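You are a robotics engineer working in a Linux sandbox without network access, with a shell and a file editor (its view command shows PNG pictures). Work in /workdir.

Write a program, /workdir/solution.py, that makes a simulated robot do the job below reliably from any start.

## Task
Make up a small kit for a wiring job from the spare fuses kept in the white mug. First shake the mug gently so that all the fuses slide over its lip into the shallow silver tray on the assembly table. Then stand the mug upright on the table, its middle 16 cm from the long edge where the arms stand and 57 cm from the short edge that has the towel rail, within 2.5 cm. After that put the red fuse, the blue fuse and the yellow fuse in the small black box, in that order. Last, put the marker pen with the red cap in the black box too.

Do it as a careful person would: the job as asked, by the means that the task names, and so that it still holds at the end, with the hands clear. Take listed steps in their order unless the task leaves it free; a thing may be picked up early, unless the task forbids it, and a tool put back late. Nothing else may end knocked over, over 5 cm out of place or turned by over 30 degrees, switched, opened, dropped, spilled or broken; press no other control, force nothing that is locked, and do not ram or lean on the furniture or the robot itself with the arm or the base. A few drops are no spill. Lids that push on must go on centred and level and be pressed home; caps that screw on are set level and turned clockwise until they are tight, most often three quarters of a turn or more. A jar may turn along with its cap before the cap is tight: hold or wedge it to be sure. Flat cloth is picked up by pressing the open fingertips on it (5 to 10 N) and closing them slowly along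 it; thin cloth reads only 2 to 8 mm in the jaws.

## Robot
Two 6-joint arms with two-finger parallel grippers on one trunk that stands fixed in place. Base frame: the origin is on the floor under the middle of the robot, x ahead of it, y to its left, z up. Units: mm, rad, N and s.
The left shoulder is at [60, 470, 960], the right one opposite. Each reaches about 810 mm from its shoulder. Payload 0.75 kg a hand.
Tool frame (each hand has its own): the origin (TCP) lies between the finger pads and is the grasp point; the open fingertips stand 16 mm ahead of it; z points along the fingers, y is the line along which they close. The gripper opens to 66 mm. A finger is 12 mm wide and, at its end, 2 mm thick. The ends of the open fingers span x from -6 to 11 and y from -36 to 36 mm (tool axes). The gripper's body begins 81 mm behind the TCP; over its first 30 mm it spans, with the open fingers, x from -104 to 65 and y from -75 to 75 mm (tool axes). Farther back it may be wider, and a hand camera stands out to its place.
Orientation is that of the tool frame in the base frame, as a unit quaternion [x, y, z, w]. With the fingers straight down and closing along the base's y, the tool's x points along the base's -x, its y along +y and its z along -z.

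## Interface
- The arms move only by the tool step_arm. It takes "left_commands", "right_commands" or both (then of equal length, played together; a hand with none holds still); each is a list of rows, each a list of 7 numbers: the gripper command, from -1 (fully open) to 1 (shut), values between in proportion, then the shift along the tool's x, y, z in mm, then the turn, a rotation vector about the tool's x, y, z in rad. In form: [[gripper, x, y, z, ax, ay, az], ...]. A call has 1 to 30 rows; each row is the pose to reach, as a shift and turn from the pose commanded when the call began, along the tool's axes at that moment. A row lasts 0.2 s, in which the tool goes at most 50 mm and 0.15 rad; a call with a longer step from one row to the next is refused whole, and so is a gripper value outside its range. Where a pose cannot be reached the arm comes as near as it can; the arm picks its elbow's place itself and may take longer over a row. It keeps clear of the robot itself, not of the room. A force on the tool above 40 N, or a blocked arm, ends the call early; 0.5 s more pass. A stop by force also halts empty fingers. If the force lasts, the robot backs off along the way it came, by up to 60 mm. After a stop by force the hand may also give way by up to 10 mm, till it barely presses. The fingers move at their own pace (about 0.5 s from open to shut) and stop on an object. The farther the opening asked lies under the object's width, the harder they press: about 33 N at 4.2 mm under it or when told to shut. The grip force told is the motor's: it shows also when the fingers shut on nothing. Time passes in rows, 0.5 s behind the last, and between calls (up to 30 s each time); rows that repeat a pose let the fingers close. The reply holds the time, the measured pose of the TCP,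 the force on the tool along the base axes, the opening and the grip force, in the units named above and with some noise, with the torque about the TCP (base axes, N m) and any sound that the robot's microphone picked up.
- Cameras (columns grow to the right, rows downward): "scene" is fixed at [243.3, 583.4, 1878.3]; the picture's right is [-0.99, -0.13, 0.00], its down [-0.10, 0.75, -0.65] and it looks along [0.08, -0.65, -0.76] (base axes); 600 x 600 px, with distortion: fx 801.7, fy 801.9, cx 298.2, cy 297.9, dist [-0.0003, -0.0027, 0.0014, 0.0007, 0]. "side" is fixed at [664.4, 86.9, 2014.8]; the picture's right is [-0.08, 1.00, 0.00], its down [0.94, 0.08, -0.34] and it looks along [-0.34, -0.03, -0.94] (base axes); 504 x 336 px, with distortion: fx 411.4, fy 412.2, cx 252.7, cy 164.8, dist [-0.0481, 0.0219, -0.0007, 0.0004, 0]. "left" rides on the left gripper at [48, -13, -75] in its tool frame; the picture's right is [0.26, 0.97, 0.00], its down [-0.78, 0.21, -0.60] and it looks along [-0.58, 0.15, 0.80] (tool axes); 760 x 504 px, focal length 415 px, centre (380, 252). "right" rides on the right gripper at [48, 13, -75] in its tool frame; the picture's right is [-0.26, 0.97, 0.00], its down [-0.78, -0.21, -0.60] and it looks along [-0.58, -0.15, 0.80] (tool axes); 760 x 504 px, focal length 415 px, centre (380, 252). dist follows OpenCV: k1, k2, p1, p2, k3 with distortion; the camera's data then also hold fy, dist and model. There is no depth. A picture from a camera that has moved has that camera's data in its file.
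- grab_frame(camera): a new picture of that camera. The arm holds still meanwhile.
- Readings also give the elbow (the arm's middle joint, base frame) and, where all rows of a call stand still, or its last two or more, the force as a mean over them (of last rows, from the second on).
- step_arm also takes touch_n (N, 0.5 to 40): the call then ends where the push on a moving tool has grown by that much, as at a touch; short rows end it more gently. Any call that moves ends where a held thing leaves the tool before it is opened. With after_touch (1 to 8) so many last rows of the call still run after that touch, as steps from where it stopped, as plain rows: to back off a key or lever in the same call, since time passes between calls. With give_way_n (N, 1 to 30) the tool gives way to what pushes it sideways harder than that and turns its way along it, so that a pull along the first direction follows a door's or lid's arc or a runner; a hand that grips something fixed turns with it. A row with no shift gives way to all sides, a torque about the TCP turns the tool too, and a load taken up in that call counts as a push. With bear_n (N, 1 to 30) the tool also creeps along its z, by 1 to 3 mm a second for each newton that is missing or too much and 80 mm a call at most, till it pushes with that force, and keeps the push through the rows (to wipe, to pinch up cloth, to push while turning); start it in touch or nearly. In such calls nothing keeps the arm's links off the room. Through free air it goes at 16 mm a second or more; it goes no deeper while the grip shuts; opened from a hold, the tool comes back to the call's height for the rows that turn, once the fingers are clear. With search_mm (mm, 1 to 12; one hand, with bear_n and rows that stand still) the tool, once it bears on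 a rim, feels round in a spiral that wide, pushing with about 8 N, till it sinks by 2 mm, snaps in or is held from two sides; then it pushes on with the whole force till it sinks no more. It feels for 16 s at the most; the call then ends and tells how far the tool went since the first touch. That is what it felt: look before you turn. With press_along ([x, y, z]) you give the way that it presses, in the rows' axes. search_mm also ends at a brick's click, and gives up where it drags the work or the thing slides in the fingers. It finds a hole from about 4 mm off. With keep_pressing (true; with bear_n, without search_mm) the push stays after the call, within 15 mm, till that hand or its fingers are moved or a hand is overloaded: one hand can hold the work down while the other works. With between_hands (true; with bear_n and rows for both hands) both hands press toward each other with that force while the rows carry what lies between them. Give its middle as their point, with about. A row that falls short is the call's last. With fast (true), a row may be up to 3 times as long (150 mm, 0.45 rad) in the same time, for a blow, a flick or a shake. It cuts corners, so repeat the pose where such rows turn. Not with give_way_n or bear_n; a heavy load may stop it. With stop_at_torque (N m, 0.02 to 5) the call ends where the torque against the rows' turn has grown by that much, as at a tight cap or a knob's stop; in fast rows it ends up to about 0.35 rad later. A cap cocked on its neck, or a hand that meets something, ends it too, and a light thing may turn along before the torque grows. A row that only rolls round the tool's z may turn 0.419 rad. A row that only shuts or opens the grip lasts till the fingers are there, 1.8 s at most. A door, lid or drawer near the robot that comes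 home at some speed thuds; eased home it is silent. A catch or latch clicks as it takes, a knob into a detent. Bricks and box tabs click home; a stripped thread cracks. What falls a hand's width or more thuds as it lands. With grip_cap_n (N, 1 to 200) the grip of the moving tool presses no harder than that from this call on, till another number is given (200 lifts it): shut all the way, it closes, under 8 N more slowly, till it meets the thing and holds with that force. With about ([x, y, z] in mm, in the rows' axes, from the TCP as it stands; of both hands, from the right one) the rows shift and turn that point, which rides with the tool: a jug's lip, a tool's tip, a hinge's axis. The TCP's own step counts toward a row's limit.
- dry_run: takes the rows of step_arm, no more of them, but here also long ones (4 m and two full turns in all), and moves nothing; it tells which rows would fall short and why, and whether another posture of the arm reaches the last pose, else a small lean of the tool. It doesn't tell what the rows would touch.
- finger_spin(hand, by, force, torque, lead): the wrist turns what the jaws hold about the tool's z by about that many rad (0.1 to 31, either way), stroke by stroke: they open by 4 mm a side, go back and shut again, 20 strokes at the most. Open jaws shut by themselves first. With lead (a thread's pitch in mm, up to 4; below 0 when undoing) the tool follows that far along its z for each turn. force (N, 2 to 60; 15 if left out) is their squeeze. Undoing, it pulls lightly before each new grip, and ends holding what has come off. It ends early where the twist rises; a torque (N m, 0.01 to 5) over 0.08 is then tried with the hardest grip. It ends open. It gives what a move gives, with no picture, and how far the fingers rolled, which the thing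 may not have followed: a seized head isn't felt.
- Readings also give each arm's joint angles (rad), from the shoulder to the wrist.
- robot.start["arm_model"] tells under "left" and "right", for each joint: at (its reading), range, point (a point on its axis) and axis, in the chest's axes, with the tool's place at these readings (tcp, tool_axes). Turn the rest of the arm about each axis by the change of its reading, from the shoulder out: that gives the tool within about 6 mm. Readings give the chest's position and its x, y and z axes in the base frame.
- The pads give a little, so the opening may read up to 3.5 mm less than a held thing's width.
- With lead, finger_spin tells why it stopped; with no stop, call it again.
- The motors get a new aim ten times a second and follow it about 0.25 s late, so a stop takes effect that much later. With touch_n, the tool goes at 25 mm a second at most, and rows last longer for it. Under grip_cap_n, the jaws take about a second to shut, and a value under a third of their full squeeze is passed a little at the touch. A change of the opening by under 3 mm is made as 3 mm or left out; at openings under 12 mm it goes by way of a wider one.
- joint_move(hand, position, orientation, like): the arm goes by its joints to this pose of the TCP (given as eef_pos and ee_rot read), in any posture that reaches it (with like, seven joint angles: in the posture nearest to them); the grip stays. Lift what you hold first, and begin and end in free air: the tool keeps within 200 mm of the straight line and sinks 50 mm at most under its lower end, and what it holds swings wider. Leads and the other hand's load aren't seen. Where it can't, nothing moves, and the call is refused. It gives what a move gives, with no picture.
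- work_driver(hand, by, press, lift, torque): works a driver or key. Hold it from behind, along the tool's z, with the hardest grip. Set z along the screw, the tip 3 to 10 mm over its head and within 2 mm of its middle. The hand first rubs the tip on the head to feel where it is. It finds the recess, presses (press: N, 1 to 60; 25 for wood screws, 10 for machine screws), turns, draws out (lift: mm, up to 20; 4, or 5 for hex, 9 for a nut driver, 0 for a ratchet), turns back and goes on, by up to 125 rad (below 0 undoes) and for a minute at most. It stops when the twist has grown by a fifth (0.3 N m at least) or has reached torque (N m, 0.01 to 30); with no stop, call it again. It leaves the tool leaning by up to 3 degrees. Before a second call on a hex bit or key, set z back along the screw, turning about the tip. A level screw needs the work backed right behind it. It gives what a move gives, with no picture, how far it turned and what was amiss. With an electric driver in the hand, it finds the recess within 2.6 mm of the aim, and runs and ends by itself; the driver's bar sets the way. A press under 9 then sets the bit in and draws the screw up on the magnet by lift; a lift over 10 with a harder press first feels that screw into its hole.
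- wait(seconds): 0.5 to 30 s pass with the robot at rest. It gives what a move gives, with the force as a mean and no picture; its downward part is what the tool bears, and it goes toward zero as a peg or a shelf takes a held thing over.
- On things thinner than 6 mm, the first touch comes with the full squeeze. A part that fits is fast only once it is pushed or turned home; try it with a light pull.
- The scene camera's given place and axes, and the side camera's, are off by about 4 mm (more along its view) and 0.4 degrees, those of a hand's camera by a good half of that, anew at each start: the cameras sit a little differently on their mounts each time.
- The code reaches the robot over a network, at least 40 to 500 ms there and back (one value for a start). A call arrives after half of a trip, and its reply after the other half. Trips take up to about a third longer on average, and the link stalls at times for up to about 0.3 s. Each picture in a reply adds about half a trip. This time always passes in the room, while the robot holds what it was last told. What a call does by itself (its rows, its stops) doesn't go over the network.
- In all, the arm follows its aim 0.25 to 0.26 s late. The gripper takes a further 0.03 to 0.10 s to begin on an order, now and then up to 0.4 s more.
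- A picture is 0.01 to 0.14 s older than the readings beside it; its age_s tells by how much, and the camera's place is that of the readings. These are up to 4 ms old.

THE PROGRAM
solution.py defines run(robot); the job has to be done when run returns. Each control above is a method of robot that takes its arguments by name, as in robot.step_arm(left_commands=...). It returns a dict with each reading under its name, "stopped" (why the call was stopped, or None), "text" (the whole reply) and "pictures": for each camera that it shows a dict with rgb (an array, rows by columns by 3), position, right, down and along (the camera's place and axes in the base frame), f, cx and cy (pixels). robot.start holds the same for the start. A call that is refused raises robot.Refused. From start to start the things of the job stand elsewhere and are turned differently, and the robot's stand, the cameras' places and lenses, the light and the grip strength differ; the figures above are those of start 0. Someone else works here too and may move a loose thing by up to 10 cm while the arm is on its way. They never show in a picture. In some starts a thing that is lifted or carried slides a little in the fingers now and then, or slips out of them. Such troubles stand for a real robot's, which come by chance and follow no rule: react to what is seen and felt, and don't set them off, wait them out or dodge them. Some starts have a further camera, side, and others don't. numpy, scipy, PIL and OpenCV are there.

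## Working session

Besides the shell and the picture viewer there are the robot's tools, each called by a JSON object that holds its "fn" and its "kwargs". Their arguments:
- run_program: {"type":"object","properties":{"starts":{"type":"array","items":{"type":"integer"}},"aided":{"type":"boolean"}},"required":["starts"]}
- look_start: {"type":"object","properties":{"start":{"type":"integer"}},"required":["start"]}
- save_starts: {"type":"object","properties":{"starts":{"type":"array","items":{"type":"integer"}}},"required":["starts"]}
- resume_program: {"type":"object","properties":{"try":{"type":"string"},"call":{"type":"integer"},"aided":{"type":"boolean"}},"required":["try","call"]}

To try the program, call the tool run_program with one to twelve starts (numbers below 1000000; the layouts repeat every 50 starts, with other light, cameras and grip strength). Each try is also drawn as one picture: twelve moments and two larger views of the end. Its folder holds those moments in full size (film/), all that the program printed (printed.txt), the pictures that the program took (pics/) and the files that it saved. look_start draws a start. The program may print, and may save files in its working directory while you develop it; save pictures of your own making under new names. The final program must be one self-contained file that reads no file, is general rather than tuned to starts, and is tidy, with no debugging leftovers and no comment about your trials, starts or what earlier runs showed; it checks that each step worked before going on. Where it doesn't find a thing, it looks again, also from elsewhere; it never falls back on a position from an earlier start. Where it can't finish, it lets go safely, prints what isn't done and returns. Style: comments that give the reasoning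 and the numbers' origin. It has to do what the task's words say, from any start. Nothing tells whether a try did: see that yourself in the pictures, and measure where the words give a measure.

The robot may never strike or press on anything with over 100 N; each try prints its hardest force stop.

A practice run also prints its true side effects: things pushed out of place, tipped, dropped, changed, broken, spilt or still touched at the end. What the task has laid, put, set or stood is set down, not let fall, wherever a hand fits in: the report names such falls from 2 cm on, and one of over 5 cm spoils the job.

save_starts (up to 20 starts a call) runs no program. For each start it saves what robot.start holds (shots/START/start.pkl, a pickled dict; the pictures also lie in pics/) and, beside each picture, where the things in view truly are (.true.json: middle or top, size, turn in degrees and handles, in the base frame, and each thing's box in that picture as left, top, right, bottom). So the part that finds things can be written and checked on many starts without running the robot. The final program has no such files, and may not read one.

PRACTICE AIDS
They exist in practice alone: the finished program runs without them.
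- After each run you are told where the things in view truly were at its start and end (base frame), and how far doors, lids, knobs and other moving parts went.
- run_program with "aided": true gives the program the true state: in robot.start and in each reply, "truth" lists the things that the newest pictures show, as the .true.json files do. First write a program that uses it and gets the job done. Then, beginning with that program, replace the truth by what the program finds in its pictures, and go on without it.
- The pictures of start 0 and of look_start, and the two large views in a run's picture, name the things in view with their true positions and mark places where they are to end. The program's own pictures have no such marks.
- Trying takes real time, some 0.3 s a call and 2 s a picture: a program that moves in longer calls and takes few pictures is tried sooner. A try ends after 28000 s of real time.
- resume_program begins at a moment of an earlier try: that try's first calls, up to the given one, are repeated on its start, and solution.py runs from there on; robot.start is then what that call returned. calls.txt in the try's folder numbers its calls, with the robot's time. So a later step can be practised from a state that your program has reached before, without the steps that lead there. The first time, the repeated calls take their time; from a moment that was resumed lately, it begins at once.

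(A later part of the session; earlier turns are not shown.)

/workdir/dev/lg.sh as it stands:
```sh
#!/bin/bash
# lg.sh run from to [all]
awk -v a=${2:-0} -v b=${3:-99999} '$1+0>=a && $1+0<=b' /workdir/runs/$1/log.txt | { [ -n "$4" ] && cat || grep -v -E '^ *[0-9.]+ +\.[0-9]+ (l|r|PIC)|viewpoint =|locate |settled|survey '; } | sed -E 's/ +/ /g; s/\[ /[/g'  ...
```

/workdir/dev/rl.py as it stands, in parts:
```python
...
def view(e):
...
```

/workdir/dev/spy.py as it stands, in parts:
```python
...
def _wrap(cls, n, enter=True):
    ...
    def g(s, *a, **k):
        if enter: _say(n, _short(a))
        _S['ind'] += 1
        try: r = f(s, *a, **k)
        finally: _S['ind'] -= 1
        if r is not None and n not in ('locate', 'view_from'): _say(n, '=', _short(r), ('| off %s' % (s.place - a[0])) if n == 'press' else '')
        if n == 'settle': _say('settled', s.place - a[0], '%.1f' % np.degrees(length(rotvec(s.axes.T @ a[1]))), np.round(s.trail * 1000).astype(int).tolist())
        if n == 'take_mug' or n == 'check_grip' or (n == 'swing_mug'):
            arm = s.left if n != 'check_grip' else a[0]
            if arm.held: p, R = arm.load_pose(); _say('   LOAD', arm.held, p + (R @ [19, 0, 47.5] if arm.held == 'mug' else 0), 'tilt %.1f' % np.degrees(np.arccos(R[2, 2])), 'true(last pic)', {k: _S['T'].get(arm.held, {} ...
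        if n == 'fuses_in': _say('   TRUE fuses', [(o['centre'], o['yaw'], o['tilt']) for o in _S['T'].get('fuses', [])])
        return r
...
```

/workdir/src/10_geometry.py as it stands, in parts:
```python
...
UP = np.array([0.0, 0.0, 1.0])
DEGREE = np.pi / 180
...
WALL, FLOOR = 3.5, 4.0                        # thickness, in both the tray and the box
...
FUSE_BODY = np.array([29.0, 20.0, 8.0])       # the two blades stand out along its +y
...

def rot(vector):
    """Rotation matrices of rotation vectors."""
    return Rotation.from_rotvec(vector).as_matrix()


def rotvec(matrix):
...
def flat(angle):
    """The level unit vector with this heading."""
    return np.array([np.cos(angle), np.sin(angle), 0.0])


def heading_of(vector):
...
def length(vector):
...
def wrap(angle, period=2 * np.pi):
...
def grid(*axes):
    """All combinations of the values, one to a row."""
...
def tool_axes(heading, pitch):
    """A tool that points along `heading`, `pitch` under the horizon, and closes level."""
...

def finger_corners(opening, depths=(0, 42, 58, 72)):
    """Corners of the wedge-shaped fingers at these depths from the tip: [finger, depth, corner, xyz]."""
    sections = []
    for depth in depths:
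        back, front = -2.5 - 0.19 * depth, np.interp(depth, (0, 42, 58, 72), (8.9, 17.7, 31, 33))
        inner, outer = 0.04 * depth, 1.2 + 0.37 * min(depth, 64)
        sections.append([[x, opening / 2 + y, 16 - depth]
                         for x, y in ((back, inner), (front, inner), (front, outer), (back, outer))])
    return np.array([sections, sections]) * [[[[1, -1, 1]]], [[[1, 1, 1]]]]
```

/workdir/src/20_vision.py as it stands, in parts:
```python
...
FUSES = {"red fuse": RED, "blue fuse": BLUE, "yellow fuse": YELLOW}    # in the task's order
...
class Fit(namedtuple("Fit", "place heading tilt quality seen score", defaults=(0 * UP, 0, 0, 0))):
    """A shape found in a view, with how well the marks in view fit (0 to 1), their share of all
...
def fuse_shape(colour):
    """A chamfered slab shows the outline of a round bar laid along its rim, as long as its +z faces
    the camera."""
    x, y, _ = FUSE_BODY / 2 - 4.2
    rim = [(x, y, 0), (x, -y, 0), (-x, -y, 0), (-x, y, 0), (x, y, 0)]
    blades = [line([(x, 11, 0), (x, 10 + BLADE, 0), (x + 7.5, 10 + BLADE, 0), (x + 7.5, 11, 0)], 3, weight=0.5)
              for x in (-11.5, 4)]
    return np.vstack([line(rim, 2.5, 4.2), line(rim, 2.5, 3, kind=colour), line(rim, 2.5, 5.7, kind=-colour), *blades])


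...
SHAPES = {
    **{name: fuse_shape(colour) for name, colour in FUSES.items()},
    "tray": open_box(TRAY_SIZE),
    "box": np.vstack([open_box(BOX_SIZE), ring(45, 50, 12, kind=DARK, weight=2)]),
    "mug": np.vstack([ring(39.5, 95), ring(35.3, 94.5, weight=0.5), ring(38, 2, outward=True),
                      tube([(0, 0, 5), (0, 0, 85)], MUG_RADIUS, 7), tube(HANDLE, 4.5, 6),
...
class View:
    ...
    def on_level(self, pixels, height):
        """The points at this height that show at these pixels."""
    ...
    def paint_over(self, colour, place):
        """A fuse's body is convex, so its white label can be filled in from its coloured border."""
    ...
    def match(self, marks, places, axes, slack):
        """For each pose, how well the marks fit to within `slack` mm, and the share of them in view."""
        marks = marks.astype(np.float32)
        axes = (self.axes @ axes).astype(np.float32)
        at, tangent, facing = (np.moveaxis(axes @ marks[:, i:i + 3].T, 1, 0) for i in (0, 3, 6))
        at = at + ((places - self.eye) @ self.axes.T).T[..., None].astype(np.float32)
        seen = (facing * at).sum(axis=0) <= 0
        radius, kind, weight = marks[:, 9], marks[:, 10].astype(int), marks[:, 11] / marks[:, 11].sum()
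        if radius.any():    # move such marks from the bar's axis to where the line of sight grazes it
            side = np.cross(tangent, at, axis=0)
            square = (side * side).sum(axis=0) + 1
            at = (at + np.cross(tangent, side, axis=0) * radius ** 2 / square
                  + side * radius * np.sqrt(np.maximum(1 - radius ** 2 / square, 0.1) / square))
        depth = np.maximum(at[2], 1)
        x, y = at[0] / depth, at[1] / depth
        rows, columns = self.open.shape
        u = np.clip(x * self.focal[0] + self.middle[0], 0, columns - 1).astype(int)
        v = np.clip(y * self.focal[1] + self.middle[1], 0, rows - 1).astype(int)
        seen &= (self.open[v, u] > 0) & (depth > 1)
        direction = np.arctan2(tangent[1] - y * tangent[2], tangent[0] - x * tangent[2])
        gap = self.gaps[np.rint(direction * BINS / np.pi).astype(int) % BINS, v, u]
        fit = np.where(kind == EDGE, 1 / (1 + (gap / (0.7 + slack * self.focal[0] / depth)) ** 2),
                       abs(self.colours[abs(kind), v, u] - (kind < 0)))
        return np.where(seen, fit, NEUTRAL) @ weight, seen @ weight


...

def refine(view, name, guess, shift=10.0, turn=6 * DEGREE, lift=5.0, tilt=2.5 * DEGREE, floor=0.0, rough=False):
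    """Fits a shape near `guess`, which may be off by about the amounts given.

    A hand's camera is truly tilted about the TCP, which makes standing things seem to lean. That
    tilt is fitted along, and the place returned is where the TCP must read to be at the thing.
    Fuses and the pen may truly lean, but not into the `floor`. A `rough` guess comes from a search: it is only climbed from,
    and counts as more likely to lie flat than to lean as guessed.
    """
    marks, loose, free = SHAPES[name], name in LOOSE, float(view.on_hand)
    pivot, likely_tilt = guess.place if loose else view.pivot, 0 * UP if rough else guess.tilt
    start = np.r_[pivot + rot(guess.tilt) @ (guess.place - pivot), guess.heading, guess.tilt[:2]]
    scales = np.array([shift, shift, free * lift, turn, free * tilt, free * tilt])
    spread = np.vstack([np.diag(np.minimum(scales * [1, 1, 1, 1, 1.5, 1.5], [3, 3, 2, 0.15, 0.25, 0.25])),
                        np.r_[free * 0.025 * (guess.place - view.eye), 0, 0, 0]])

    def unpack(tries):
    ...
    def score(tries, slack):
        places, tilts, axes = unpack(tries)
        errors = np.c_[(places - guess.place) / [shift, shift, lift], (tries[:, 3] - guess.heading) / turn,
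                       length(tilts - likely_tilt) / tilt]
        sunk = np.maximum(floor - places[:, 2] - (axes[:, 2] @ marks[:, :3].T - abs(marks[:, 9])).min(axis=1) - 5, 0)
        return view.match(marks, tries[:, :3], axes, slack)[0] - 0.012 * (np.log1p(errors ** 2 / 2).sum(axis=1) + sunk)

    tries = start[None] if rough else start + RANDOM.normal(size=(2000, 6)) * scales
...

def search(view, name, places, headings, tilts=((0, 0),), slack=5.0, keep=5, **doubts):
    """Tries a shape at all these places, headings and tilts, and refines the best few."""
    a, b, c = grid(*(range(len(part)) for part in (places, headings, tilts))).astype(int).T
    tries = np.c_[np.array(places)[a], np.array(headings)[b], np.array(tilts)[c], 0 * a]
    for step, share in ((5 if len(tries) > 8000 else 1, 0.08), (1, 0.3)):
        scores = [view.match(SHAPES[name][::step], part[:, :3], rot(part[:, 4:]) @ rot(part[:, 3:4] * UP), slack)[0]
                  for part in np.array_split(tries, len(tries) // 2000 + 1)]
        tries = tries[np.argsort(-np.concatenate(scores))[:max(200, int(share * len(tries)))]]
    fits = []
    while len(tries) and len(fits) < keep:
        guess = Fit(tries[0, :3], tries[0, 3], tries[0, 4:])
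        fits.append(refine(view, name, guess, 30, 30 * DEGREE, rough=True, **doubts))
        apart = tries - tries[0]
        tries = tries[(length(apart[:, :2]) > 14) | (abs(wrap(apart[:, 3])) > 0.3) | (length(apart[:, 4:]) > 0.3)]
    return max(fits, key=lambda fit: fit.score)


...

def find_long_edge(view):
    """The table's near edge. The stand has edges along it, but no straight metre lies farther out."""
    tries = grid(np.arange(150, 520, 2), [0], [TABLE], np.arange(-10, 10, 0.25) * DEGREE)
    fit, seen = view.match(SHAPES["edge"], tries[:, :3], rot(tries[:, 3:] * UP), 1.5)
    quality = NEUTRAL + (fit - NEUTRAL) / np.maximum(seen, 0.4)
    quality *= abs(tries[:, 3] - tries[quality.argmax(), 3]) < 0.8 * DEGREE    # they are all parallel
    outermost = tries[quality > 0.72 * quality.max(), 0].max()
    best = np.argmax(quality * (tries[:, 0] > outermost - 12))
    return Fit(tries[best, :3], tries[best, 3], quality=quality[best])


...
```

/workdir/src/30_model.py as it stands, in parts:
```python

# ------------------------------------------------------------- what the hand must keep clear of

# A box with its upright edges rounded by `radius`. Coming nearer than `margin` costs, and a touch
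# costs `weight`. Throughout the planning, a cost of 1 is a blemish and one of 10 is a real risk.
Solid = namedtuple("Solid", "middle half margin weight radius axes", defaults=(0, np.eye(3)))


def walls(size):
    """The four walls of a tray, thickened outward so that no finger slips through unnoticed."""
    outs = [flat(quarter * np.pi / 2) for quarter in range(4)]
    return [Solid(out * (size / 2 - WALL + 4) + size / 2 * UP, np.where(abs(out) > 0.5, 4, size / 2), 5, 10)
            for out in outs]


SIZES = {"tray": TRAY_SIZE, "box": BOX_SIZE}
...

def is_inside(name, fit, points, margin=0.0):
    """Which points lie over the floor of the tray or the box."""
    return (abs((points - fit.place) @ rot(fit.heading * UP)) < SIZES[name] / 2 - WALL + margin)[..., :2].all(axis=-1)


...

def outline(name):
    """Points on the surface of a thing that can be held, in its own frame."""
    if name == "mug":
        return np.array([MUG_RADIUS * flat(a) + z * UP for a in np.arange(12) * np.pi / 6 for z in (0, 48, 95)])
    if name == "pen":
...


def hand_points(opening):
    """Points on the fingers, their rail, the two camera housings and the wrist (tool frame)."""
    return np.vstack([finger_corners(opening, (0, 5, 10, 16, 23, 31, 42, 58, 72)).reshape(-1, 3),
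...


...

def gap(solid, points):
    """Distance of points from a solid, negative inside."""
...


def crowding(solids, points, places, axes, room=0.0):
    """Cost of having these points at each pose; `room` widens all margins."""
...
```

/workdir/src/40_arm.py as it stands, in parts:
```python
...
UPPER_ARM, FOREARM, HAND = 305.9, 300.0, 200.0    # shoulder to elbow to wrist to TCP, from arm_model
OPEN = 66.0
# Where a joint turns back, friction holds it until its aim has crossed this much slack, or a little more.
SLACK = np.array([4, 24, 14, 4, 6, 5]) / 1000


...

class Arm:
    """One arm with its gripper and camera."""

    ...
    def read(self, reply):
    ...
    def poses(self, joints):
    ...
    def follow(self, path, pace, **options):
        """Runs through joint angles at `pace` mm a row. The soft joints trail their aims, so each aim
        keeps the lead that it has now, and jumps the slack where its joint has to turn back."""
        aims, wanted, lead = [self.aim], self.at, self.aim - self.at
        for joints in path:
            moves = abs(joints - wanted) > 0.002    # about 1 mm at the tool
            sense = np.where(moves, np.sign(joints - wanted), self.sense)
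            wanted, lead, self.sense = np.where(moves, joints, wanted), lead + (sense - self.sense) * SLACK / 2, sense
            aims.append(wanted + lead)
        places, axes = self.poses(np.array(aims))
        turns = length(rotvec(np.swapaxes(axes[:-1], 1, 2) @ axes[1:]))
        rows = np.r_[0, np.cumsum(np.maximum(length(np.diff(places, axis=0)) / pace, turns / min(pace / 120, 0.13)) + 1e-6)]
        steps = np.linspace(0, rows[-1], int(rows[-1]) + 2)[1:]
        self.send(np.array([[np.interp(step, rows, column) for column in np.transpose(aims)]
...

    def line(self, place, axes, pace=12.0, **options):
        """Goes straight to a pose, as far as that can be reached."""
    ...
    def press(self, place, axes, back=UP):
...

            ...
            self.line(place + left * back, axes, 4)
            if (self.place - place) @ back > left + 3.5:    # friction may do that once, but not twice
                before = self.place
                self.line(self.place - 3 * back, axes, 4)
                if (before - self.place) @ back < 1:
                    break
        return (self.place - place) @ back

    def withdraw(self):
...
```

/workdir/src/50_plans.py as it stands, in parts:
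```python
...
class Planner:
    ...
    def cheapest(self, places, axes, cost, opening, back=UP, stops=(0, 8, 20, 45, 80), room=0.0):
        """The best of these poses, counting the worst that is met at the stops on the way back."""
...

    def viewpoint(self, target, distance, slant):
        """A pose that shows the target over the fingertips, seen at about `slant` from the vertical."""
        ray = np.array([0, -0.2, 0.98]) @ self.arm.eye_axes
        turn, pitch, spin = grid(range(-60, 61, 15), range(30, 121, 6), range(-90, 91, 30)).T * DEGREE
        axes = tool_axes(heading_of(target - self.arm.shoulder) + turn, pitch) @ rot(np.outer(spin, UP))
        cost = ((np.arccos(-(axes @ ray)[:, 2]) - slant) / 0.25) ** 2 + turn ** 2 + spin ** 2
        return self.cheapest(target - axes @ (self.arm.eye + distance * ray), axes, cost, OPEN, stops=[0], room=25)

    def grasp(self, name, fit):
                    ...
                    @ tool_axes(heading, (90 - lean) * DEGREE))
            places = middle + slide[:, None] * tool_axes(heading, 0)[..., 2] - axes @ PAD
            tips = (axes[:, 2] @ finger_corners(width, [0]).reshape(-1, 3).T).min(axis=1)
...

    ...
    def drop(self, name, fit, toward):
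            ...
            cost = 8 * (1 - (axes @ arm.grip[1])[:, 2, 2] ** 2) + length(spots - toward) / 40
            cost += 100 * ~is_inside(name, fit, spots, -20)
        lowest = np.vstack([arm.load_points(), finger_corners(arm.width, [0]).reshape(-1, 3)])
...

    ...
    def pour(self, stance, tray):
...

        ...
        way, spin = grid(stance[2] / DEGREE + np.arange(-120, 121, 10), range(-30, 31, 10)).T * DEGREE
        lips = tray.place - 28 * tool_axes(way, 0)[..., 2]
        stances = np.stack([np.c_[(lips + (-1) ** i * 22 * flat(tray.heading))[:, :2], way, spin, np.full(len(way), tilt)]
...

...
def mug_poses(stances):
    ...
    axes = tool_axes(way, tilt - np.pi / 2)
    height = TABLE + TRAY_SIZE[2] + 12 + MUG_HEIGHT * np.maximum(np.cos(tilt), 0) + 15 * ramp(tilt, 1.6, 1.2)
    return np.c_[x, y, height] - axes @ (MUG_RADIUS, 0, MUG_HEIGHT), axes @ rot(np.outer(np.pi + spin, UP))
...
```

```bash
cd /workdir && for r in 014_start2 015_start0 015_start1 015_start3 015_start4 015_start17 015_start34; do echo $r; W=260 dev/lg.sh $r 0 110 | grep -E 'search (tray|mug)|LOAD' | sed -E "s/ttilt.*//; s/true\(last pic\)//; s/'centre': //; s/'tilt': //; s/'yaw': //" | head -11 | cut -c1-120; done
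```

```text
014_start2
 0.0 #1 search mug [431.1 124.9 920. ] h 231 tilt [0. 0.] q 0.71 seen 0.92 ERR [0.1 -5.1 0.5] yaw 51.3 
 0.0 #2 search tray [387.3 15.9 920. ] h -1 tilt [0. 0.] q 0.75 seen 0.83 ERR [4.3 -5.1 0. ] yaw -0.4 
 15.9 #7 search mug [431.3 125. 920. ] h 183 tilt [0. 0.] q 0.70 seen 0.92 ERR [0.3 -5. 0.5] yaw 2.8 
 15.9 #8 search tray [387.5 16. 920. ] h -1 tilt [0. 0.] q 0.73 seen 0.83 ERR [4.5 -5. 0. ] yaw -0.5 
 33.9 #13 search mug [431.4 125.1 920. ] h 184 tilt [0. 0.] q 0.70 seen 0.92 ERR [0.4 -4.9 0.5] yaw 3.7 
 33.9 #14 search tray [387.3 15.7 920. ] h -1 tilt [0. 0.] q 0.73 seen 0.83 ERR [4.3 -5.3 0. ] yaw 0.2 
 40.1 #15 search mug [435.5 134.4 919.6] h 179 tilt [1. 0.8] q 0.74 seen 0.91 ERR [4.5 4.4 0.1] yaw -1.3 
 70.4 LOAD mug [400.2 121. 1008.6] tilt 15.6  {[406.0, 123.0, 1009.0], 17, -170.0}
 70.4 LOAD mug [400.2 121. 1008.6] tilt 15.6  {[406.0, 123.0, 1009.0], 17, -170.0}
 75.7 #19 search tray [392.9 15.2 919.7] h 175 tilt [0.8 1.8] q 0.89 seen 0.83 ERR [9.9 -5.8 -0.3] yaw -4.0 
 79.6 LOAD mug [404. 120.8 1014.8] tilt 1.5  {[407.0, 122.0, 1012.0], 17, -170.0}
015_start0
 4.7 #1 search mug [476.4 79.4 920. ] h 183 tilt [0. 0.] q 0.79 seen 0.92 ERR [-4.6 -0.6 0.5] yaw 3.0 
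 4.7 #2 search tray [512.7 -95.8 920. ] h 86 tilt [0. 0.] q 0.83 seen 0.83 ERR [-7.3 2.2 0. ] yaw -0.5 
 20.3 #7 search mug [476.4 79.5 920. ] h 183 tilt [0. 0.] q 0.78 seen 0.92 ERR [-4.6 -0.5 0.5] yaw 2.7 
 20.3 #8 search tray [513. -95.9 920. ] h 86 tilt [0. 0.] q 0.82 seen 0.83 ERR [-7. 2.1 0. ] yaw 0.2 
 26.5 #9 search mug [484. 85.3 917.8] h 182 tilt [0.4 0.3] q 0.76 seen 0.91 ERR [3. 5.3 -1.7] yaw 1.6 
 55.3 LOAD mug [453. 72.5 1010.8] tilt 4.1  {[457.0, 73.0, 1013.0], 3, -177.0}
 55.3 LOAD mug [453. 72.5 1010.8] tilt 4.1  {[457.0, 73.0, 1013.0], 3, -177.0}
 60.0 #13 search tray [522.2 -104.8 912.3] h 86 tilt [-0.8 -0.9] q 0.85 seen 0.81 ERR [2.2 -6.8 -7.7] yaw -0.1 
 63.5 LOAD mug [458.8 75.1 1025.3] tilt 0.3  {[457.0, 73.0, 1016.0], 2, -177.0}
 68.7 LOAD mug [467.3 -134.1 1032.6] tilt 82.9  {[457.0, 73.0, 1016.0], 2, -177.0}
 68.7 #14 search tray [521. -115.5 911.3] h 86 tilt [1.2 -0.2] q 0.70 seen 0.37 ERR [1. -17.5 -8.7] yaw 0.3 
015_start1
 4.5 #1 search mug [434.4 32.5 920. ] h 177 tilt [0. 0.] q 0.78 seen 0.92 ERR [3.4 2.5 0.5] yaw -2.9 
 4.5 #2 search tray [482.7 -121.9 920. ] h 93 tilt [0. 0.] q 0.78 seen 0.83 ERR [5.7 0.1 0. ] yaw 1.2 
 20.6 #7 search mug [434.5 32.7 920. ] h 178 tilt [0. 0.] q 0.77 seen 0.92 ERR [3.5 2.7 0.5] yaw -1.7 
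 20.6 #8 search tray [482.7 -121.9 920. ] h 93 tilt [0. 0.] q 0.78 seen 0.83 ERR [5.7 0.1 0. ] yaw 0.9 
 27.4 #9 search mug [427.7 28.3 912.8] h 174 tilt [3.7 -2.5] q 0.76 seen 0.92 ERR [-3.3 -1.7 -6.7] yaw -5.7 
 55.5 LOAD mug [400.2 24. 1008.7] tilt 7.1  {[403.0, 35.0, 1011.0], 13, -175.0}
 55.5 LOAD mug [400.2 24. 1008.7] tilt 7.1  {[403.0, 35.0, 1011.0], 13, -175.0}
 59.6 #13 search tray [477.6 -122.6 910.6] h 94 tilt [-3. -1.5] q 0.87 seen 0.83 ERR [0.6 -0.6 -9.4] yaw 2.4 
 63.1 LOAD mug [403.6 22.5 1027.8] tilt 0.6  {[403.0, 34.0, 1014.0], 13, -175.0}
 67.8 LOAD mug [410.6 -146.2 1032.5] tilt 83.2  {[403.0, 34.0, 1014.0], 13, -175.0}
 67.8 #14 search tray [495.5 -149.6 908.3] h 5 tilt [-2.5 0.3] q 0.72 seen 0.39 ERR [18.5 -27.6 -11.7] yaw -87.3 
015_start3
 2.7 #1 search mug [429.3 124.5 920. ] h 177 tilt [0. 0.] q 0.75 seen 0.92 ERR [-1.7 -5.5 0.5] yaw -2.6 
 2.7 #2 search tray [439. -95.6 920. ] h 52 tilt [0. 0.] q 0.87 seen 0.83 ERR [-2. -7.6 0. ] yaw -0.2 
 19.2 #7 search mug [429.2 124.5 920. ] h 177 tilt [0. 0.] q 0.75 seen 0.92 ERR [-1.8 -5.5 0.5] yaw -2.7 
 19.2 #8 search tray [439. -95.6 920. ] h 52 tilt [0. 0.] q 0.85 seen 0.83 ERR [-2. -7.6 0. ] yaw -0.2 
 25.0 #9 search mug [434.3 136. 918.7] h 182 tilt [0.4 2. ] q 0.75 seen 0.91 ERR [3.3 6. -0.8] yaw 1.8 
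 52.7 LOAD mug [408.6 131.9 1015.7] tilt 4.1  {[410.0, 127.0, 1012.0], 7, -180.0}
 52.7 LOAD mug [408.6 131.9 1015.7] tilt 4.1  {[410.0, 127.0, 1012.0], 7, -180.0}
 57.0 #13 search tray [446.8 -94.2 912.3] h 51 tilt [-3.8 -0.7] q 0.86 seen 0.83 ERR [5.8 -6.2 -7.7] yaw -1.0 
 60.0 LOAD mug [413.3 130.9 1025.7] tilt 0.3  {[411.0, 127.0, 1014.0], 7, 180.0}
 66.0 LOAD mug [402.1 -130. 1034.8] tilt 83.3  {[411.0, 127.0, 1014.0], 7, 180.0}
 66.0 #14 search tray [559. 50.2 913.5] h 49 tilt [1. 2.5] q 0.62 seen 0.44 ERR [118. 138.2 -6.5] yaw -3.5 
015_start4
 0.0 #1 search mug [425.4 127.8 920. ] h 183 tilt [0. 0.] q 0.73 seen 0.92 ERR [-5.6 -2.2 0.5] yaw 3.4 
 0.0 #2 search tray [461.3 -30.4 920. ] h 107 tilt [0. 0.] q 0.70 seen 0.83 ERR [-0.7 -5.4 0. ] yaw -1.6 
 16.2 #7 search mug [426.5 127.9 920. ] h 186 tilt [0. 0.] q 0.71 seen 0.92 ERR [-4.5 -2.1 0.5] yaw 6.4 
 16.2 #8 search tray [461. -29.9 920. ] h 108 tilt [0. 0.] q 0.70 seen 0.83 ERR [-1. -4.9 0. ] yaw -1.1 
 22.1 #9 search mug [429.4 132.6 918. ] h 179 tilt [0.5 -0.2] q 0.76 seen 0.91 ERR [-1.6 2.6 -1.5] yaw -0.7 
 47.3 LOAD mug [405.7 131.3 1015. ] tilt 6.9  {[406.0, 135.0, 1014.0], 14, -170.0}
 47.3 LOAD mug [405.7 131.3 1015. ] tilt 6.9  {[406.0, 135.0, 1014.0], 14, -170.0}
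 51.4 #13 search tray [459. -21.5 917.9] h 109 tilt [2.1 0.1] q 0.89 seen 0.78 ERR [-3. 3.5 -2.1] yaw 0.3 
 54.2 LOAD mug [409.5 125.8 1029.5] tilt 0.4  {[406.0, 135.0, 1016.0], 14, -170.0}
 59.0 LOAD mug [397.2 -55.6 1029.6] tilt 82.9  {[406.0, 135.0, 1016.0], 14, -170.0}
 59.0 #14 search tray [468.2 -46.5 919. ] h 19 tilt [2.9 -0.5] q 0.74 seen 0.39 ERR [6.2 -21.5 -1. ] yaw -89.7 
015_start17
 3.1 #1 search mug [528.1 131.3 920. ] h 184 tilt [0. 0.] q 0.77 seen 0.92 ERR [-2.9 1.3 0.5] yaw 3.6 
 3.1 #2 search tray [555.3 -10.2 920. ] h -5 tilt [0. 0.] q 0.88 seen 0.83 ERR [-2.7 3.8 0. ] yaw 0.4 
 18.9 #7 search mug [527.9 131.5 920. ] h 184 tilt [0. 0.] q 0.77 seen 0.92 ERR [-3.1 1.5 0.5] yaw 3.9 
 18.9 #8 search tray [555.4 -10.2 920. ] h -5 tilt [0. 0.] q 0.88 seen 0.83 ERR [-2.6 3.8 0. ] yaw 0.4 
 25.2 #9 search mug [530.7 130.1 921.1] h 180 tilt [-0.7 0.8] q 0.75 seen 0.92 ERR [-0.3 0.1 1.6] yaw -0.2 
 52.8 LOAD mug [514.3 133.5 1011.2] tilt 7.3  {[511.0, 127.0, 1004.0], 6, -174.0}
 52.8 LOAD mug [514.3 133.5 1011.2] tilt 7.3  {[511.0, 127.0, 1004.0], 6, -174.0}
 57.4 #13 search tray [568.6 -27.9 912. ] h 170 tilt [0. 0.7] q 0.87 seen 0.80 ERR [10.6 -13.9 -8. ] yaw -4.6 
 60.7 LOAD mug [517.3 134.3 1025.6] tilt 0.3  {[511.0, 128.0, 1007.0], 6, -174.0}
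 66.2 LOAD mug [491.3 -83. 1038.8] tilt 82.9  {[511.0, 128.0, 1007.0], 6, -174.0}
 66.2 #14 search tray [569.1 -21.5 909.8] h 170 tilt [-0.9 -0.3] q 0.92 seen 0.26 ERR [11.1 -7.5 -10.2] yaw -5.1 
015_start34
 2.4 #1 search mug [586.6 184.6 920. ] h 181 tilt [0. 0.] q 0.76 seen 0.90 ERR [5.6 4.6 0.5] yaw 1.4 
 2.4 #2 search tray [571.3 27.7 920. ] h 104 tilt [0. 0.] q 0.87 seen 0.83 ERR [4.3 5.7 0. ] yaw -0.3 
 24.3 #7 search mug [585.9 184.9 920. ] h 182 tilt [0. 0.] q 0.76 seen 0.90 ERR [4.9 4.9 0.5] yaw 1.6 
 24.3 #8 search tray [571.3 27.7 920. ] h 104 tilt [0. 0.] q 0.86 seen 0.83 ERR [4.3 5.7 0. ] yaw -0.3 
 45.2 #13 search mug [586.8 184.4 920. ] h 181 tilt [0. 0.] q 0.75 seen 0.90 ERR [5.8 4.4 0.5] yaw 1.4 
 45.2 #14 search tray [571.5 27.7 920. ] h 104 tilt [0. 0.] q 0.85 seen 0.83 ERR [4.5 5.7 0. ] yaw -0.5 
 64.2 #19 search mug [585.9 184.9 920. ] h 182 tilt [0. 0.] q 0.76 seen 0.90 ERR [4.9 4.9 0.5] yaw 1.6 
 64.2 #20 search tray [571.3 27.7 920. ] h 104 tilt [0. 0.] q 0.87 seen 0.83 ERR [4.3 5.7 0. ] yaw -0.3 
 70.0 #21 search mug [586.3 188. 918.2] h 185 tilt [0.8 1.5] q 0.76 seen 0.91 ERR [5.3 8. -1.3] yaw 4.6 
 100.9 LOAD mug [556.2 166.7 1008.2] tilt 4.0  {[564.0, 167.0, 1013.0], 2, -168.0}
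 100.9 LOAD mug [556.2 166.7 1008.2] tilt 4.0  {[564.0, 167.0, 1013.0], 2, -168.0}
```

```bash
cd /workdir && cp -r src src_bak1 && python - <<'E'
import re
def sub(path, old, new, count=1):
    s=open(path).read()
    assert s.count(old)>=1, (path, old)
    assert count!=1 or s.count(old)==1, (path, old, s.count(old))
    open(path,'w').write(s.replace(old,new))
G,V,M,A,P,J=['src/%s.py'%n for n in '10_geometry 20_vision 30_model 40_arm 50_plans 60_job'.split()]

# ---- geometry: solids, gap, outline move here
m=open(M).read()
solid=m[m.index('# A box with its upright'):m.index('def walls')]
gapf=m[m.index('def gap('):m.index('def crowding')]
outl=m[m.index('def outline('):m.index('def hand_points')]
m=m.replace(solid,'').replace(gapf,'').replace(outl,'')
m=m.replace('keep clear of\n\ndef walls','keep clear of\n\n\ndef walls')
open(M,'w').write(m)
solid=solid.replace('defaults=(0, np.eye(3))','defaults=(0, 0, 0, np.eye(3))')
sub(G,'\n\ndef rot(vector):','\n'+solid+'def rot(vector):')
sub(G,'def finger_corners(',gapf+outl+'def finger_corners(')
sub(M,'''def is_inside(name, fit, points, margin=0.0):
    """Which points lie over the floor of the tray or the box."""
    return (abs((points - fit.place) @ rot(fit.heading * UP)) < SIZES[name] / 2 - WALL + margin)[..., :2].all(axis=-1)
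''','''def room_in(name, fit):
    """The space over the floor of the tray or the box, 100 mm high."""
    return Solid(fit.place + (FLOOR + 50) * UP, np.r_[SIZES[name][:2] / 2 - WALL, 50], axes=rot(fit.heading * UP))
''')

# ---- vision
sub(V,'''    """A chamfered slab shows the outline of a round bar laid along its rim, as long as its +z faces
    the camera."""''','''    """A chamfered slab shows the outer outline of a round bar laid along its rim."""''')
sub(V,'''        at = at + ((places - self.eye) @ self.axes.T).T[..., None].astype(np.float32)
        seen = (facing * at).sum(axis=0) <= 0
        radius, kind, weight = marks[:, 9], marks[:, 10].astype(int), marks[:, 11] / marks[:, 11].sum()
        if radius.any():    # move such marks from the bar's axis to where the line of sight grazes it
''','''        origins = ((places - self.eye) @ self.axes.T).astype(np.float32)
        at = at + origins.T[..., None]
        seen = (facing * at).sum(axis=0) <= 0
        kind, weight = marks[:, 10].astype(int), marks[:, 11] / marks[:, 11].sum()
        if marks[:, 9].any():    # move such marks from the bar's axis to where the line of sight grazes it
            radius = np.outer(-np.sign((axes[..., 2] * origins).sum(axis=1)), marks[:, 9])    # from below, sides swap
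''')
sub(V,'tilt=2.5 * DEGREE, floor=0.0, rough=False):','tilt=2.5 * DEGREE, room=None, rough=False):')
sub(V,'''    Fuses and the pen may truly lean, but not into the `floor`. A `rough` guess comes from a search: it is only climbed from,
    and counts as more likely to lie flat than to lean as guessed.
''','''    Fuses and the pen may truly lean, but not out of their `room`. A `rough` guess comes from a
    search: it is only climbed from, and counts as more likely to lie flat than to lean as guessed.
''')
sub(V,'''        sunk = np.maximum(floor - places[:, 2] - (axes[:, 2] @ marks[:, :3].T - abs(marks[:, 9])).min(axis=1) - 5, 0)
        return view.match(marks, tries[:, :3], axes, slack)[0] - 0.012 * (np.log1p(errors ** 2 / 2).sum(axis=1) + sunk)
''','''        doubt = np.log1p(errors ** 2 / 2).sum(axis=1)
        if room:
            doubt += np.maximum(gap(room, places[:, None] + outline(name) @ np.swapaxes(axes, 1, 2)).max(axis=1) - 5, 0)
        return view.match(marks, tries[:, :3], axes, slack)[0] - 0.012 * doubt
''')
s=open(V).read()
a,b=s.index('def search('),s.index('def find_long_edge')
s=s[:a]+'''def search(view, name, places, headings, tilts=0 * UP, slack=5.0, keep=5, **doubts):
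    """Tries a shape at many poses, each a place, a heading and a tilt, and refines the best few."""
    tries = np.c_[places, headings, np.broadcast_to(tilts, places.shape)]
    for step, share in ((5 if len(tries) > 8000 else 1, 0.08), (1, 0.3)):
        scores = [view.match(SHAPES[name][::step], part[:, :3], rot(part[:, 4:]) @ rot(part[:, 3:4] * UP), slack)[0]
                  for part in np.array_split(tries, len(tries) // 2000 + 1)]
        tries = tries[np.argsort(-np.concatenate(scores))[:max(200, int(share * len(tries)))]]
    fits = []
    while len(tries) and len(fits) < keep:
        guess = Fit(tries[0, :3], tries[0, 3], tries[0, 4:])
        fits.append(refine(view, name, guess, 30, 30 * DEGREE, rough=True, **doubts))
        apart = tries - tries[0]
        tries = tries[(length(apart[:, :2]) > 14) | (abs(wrap(apart[:, 3])) > 0.3) | (length(apart[:, 4:]) > 0.3)]
    return max(fits, key=lambda fit: fit.score)


def find_fuse(view, name, room):
    """The fuse of this colour that rests on the floor of `room`, if its colour shows there at all."""
    floor, (rows, columns) = room.middle[2] - room.half[2], view.open.shape
    pixels = grid(range(0, columns, 3), range(0, rows, 3)).astype(int)
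    points = view.on_level(pixels, floor + FUSE_BODY[2])
    colour = (view.colours[FUSES[name]] * view.open)[pixels[:, 1], pixels[:, 0]] * (gap(room, points) < 15)
    strongest = np.argsort(-colour)[:600]
    points, colour = points[strongest], np.maximum(colour[strongest] - 0.4, 0)
    if colour.sum() < 1:
        return None
    near = length(points[:, None] - points) < 20
    middle = np.average(points, axis=0, weights=colour * near[(near @ colour).argmax()])
    view.paint_over(FUSES[name], middle)
    fits = []
    for lean, ways in ((0, 1), (30, 6), (60, 8), (90, 10)):    # from lying flat to standing on edge
        x, y, heading, way = grid(range(-8, 9, 4), range(-8, 9, 4), range(0, 360, 20), np.arange(ways) * 360 / ways).T
        tilts = lean * DEGREE * flat(way * DEGREE)
        lowest = ((rot(tilts) @ rot(np.outer(heading * DEGREE, UP)))[:, 2] @ outline(name).T).min(axis=1, keepdims=True)
        places = view.on_level(view.pixels(middle[None]), floor - lowest) + np.c_[x, y, 0 * x]
        fits.append(search(view, name, places, heading * DEGREE, tilts, 1.5, 3, lift=3.0, tilt=6 * DEGREE, room=room))
    return max(fits, key=lambda fit: fit.score)


'''+s[b:]
open(V,'w').write(s)
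sub(G,'''    """The level unit vector with this heading."""
    return np.array([np.cos(angle), np.sin(angle), 0.0])''','''    """Level unit vectors with these headings."""
    return np.stack([np.cos(angle), np.sin(angle), 0.0 * angle], axis=-1)''')

# ---- arm
sub(A,'''# Where a joint turns back, friction holds it until its aim has crossed this much slack, or a little more.
SLACK = np.array([4, 24, 14, 4, 6, 5]) / 1000
''','')
sub(A,'''class Arm:
''','''def lead(joints, sense):
    """How far each joint's aim has to be ahead of it to drive it in this sense, as measured by moving
    the joints to and fro. The shoulder's friction and its sag both grow with the wrist's reach."""
    reach = UPPER_ARM * np.sin(joints[1]) + FOREARM * np.sin(joints[1] + joints[2])
    return (sense * [2, 0.038 * reach, 7, 3, 3, 2] - [0, 0.08 * reach, 0, 0, 0, 0]) / 1000


class Arm:
''')
sub(A,'''        """Runs through joint angles at `pace` mm a row. The soft joints trail their aims, so each aim
        keeps the lead that it has now, and jumps the slack where its joint has to turn back."""
        aims, wanted, lead = [self.aim], self.at, self.aim - self.at
        for joints in path:
            moves = abs(joints - wanted) > 0.002    # about 1 mm at the tool
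            sense = np.where(moves, np.sign(joints - wanted), self.sense)
            wanted, lead, self.sense = np.where(moves, joints, wanted), lead + (sense - self.sense) * SLACK / 2, sense
            aims.append(wanted + lead)
        places, axes = self.poses(np.array(aims))
        turns = length(rotvec(np.swapaxes(axes[:-1], 1, 2) @ axes[1:]))
        rows = np.r_[0, np.cumsum(np.maximum(length(np.diff(places, axis=0)) / pace, turns / min(pace / 120, 0.13)) + 1e-6)]
''','''        """Runs through joint angles at `pace` mm a row; slower where the elbow is nearly straight. The
        soft joints trail their aims, and what `lead` doesn't explain of that now is carried along."""
        aims, wanted, rest = [self.aim], self.at, self.aim - self.at - lead(self.at, self.sense)
        for joints in path:
            moves = abs(joints - wanted) > 0.002    # about 1 mm at the tool
            wanted, self.sense = np.where(moves, joints, wanted), np.where(moves, np.sign(joints - wanted), self.sense)
            aims.append(wanted + lead(wanted, self.sense) + rest)
        places, axes = self.poses(np.array(aims))
        shifts, turns = length(np.diff(places, axis=0)), length(rotvec(np.swapaxes(axes[:-1], 1, 2) @ axes[1:]))
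        stretches = abs(np.diff(1 / np.maximum(np.array(aims)[:, 2], 0.2)))
        rows = np.r_[0, np.cumsum(np.max([shifts / pace, turns / min(pace / 120, 0.13), stretches / 0.09], axis=0) + 1e-6)]
''')
sub(A,'''            if (self.place - place) @ back > left + 3.5:    # friction may do that once, but not twice
                before = self.place
                self.line(self.place - 3 * back, axes, 4)
                if (before - self.place) @ back < 1:
                    break
        return (self.place - place) @ back
''','''            if (self.place - place) @ back > left + 3.5 and not self.nudge(-back, 2):
                break
        return (self.place - place) @ back

    def nudge(self, way, times):
        """Moves the aim on by 2.5 mm at a time until the tool follows, and tells whether it did."""
        start = self.place
        for _ in range(times):
            self.line(self.place + 2.5 * way, self.axes, 4)
            if (self.place - start) @ way > 1.2:
                return True
        return False
''')

# ---- plans
sub(P,'''    def viewpoint(self, target, distance, slant):
        """A pose that shows the target over the fingertips, seen at about `slant` from the vertical."""
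        ray = np.array([0, -0.2, 0.98]) @ self.arm.eye_axes
        turn, pitch, spin = grid(range(-60, 61, 15), range(30, 121, 6), range(-90, 91, 30)).T * DEGREE
        axes = tool_axes(heading_of(target - self.arm.shoulder) + turn, pitch) @ rot(np.outer(spin, UP))
        cost = ((np.arccos(-(axes @ ray)[:, 2]) - slant) / 0.25) ** 2 + turn ** 2 + spin ** 2
        return self.cheapest(target - axes @ (self.arm.eye + distance * ray), axes, cost, OPEN, stops=[0], room=25)
''','''    def viewpoint(self, target, distance, slant, sights=(), screens=()):
        """A pose that shows the target over the fingertips, seen at about `slant` from the vertical,
        with as many `sights` (points) as can be had clear of the `screens` (solids)."""
        ray = np.array([0, -0.2, 0.98]) @ self.arm.eye_axes
        turn, pitch, spin = grid(range(-90, 91, 15), range(30, 121, 6), range(-90, 91, 30)).T * DEGREE
        axes = tool_axes(heading_of(target - self.arm.shoulder) + turn, pitch) @ rot(np.outer(spin, UP))
        eyes = target - distance * axes @ ray
        cost = ((np.arccos(-(axes @ ray)[:, 2]) - slant) / 0.25) ** 2 + turn ** 2 + spin ** 2
        for sight in sights:
            cost += np.any([gap(screen, np.linspace(sight, eyes, 15)) < 15 for screen in screens], axis=(0, 1))
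        return self.cheapest(eyes - axes @ self.arm.eye, axes, cost, OPEN, stops=[0], room=25)
''')
sub(P,"slide[:, None] * tool_axes(heading, 0)[..., 2]","slide[:, None] * flat(heading)")
sub(P,"28 * tool_axes(way, 0)[..., 2]","28 * flat(way)")
sub(P,"cost += 100 * ~is_inside(name, fit, spots, -20)","cost += 100 * (gap(room_in(name, fit), spots + 50 * UP) > -20)")
sub(P,"TRAY_SIZE[2] + 12 + MUG","TRAY_SIZE[2] + 15 + MUG")
E
grep -n "is_inside\|search(\|find_fuse" src/*.py
```

```text
src/20_vision.py:247:def search(view, name, places, headings, tilts=0 * UP, slack=5.0, keep=5, **doubts):
src/20_vision.py:263:def find_fuse(view, name, room):
src/20_vision.py:282:        fits.append(search(view, name, places, heading * DEGREE, tilts, 1.5, 3, lift=3.0, tilt=6 * DEGREE, room=room))
src/60_job.py:133:            fit = search(self.masked(view, name), name, places, headings)
src/60_job.py:169:            fuse = find_fuse(view, name, fit.place[2] + FLOOR, lambda points: is_inside(container, fit, points, 8))
src/60_job.py:194:            corner = search(self.left.look(), "corner", place + grid(range(-40, 41, 5), span, [0]),
src/60_job.py:367:            return (out > -10) & (out < 300) & ~is_inside("box", self.things["box"], points)
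src/60_job.py:373:            fit = find_fuse(view, name, TABLE, is_free)
src/60_job.py:395:        if is_inside("box", box, ends, 6).all() and ends[:, 2].max() < box.place[2] + BOX_SIZE[2] - 9:
```

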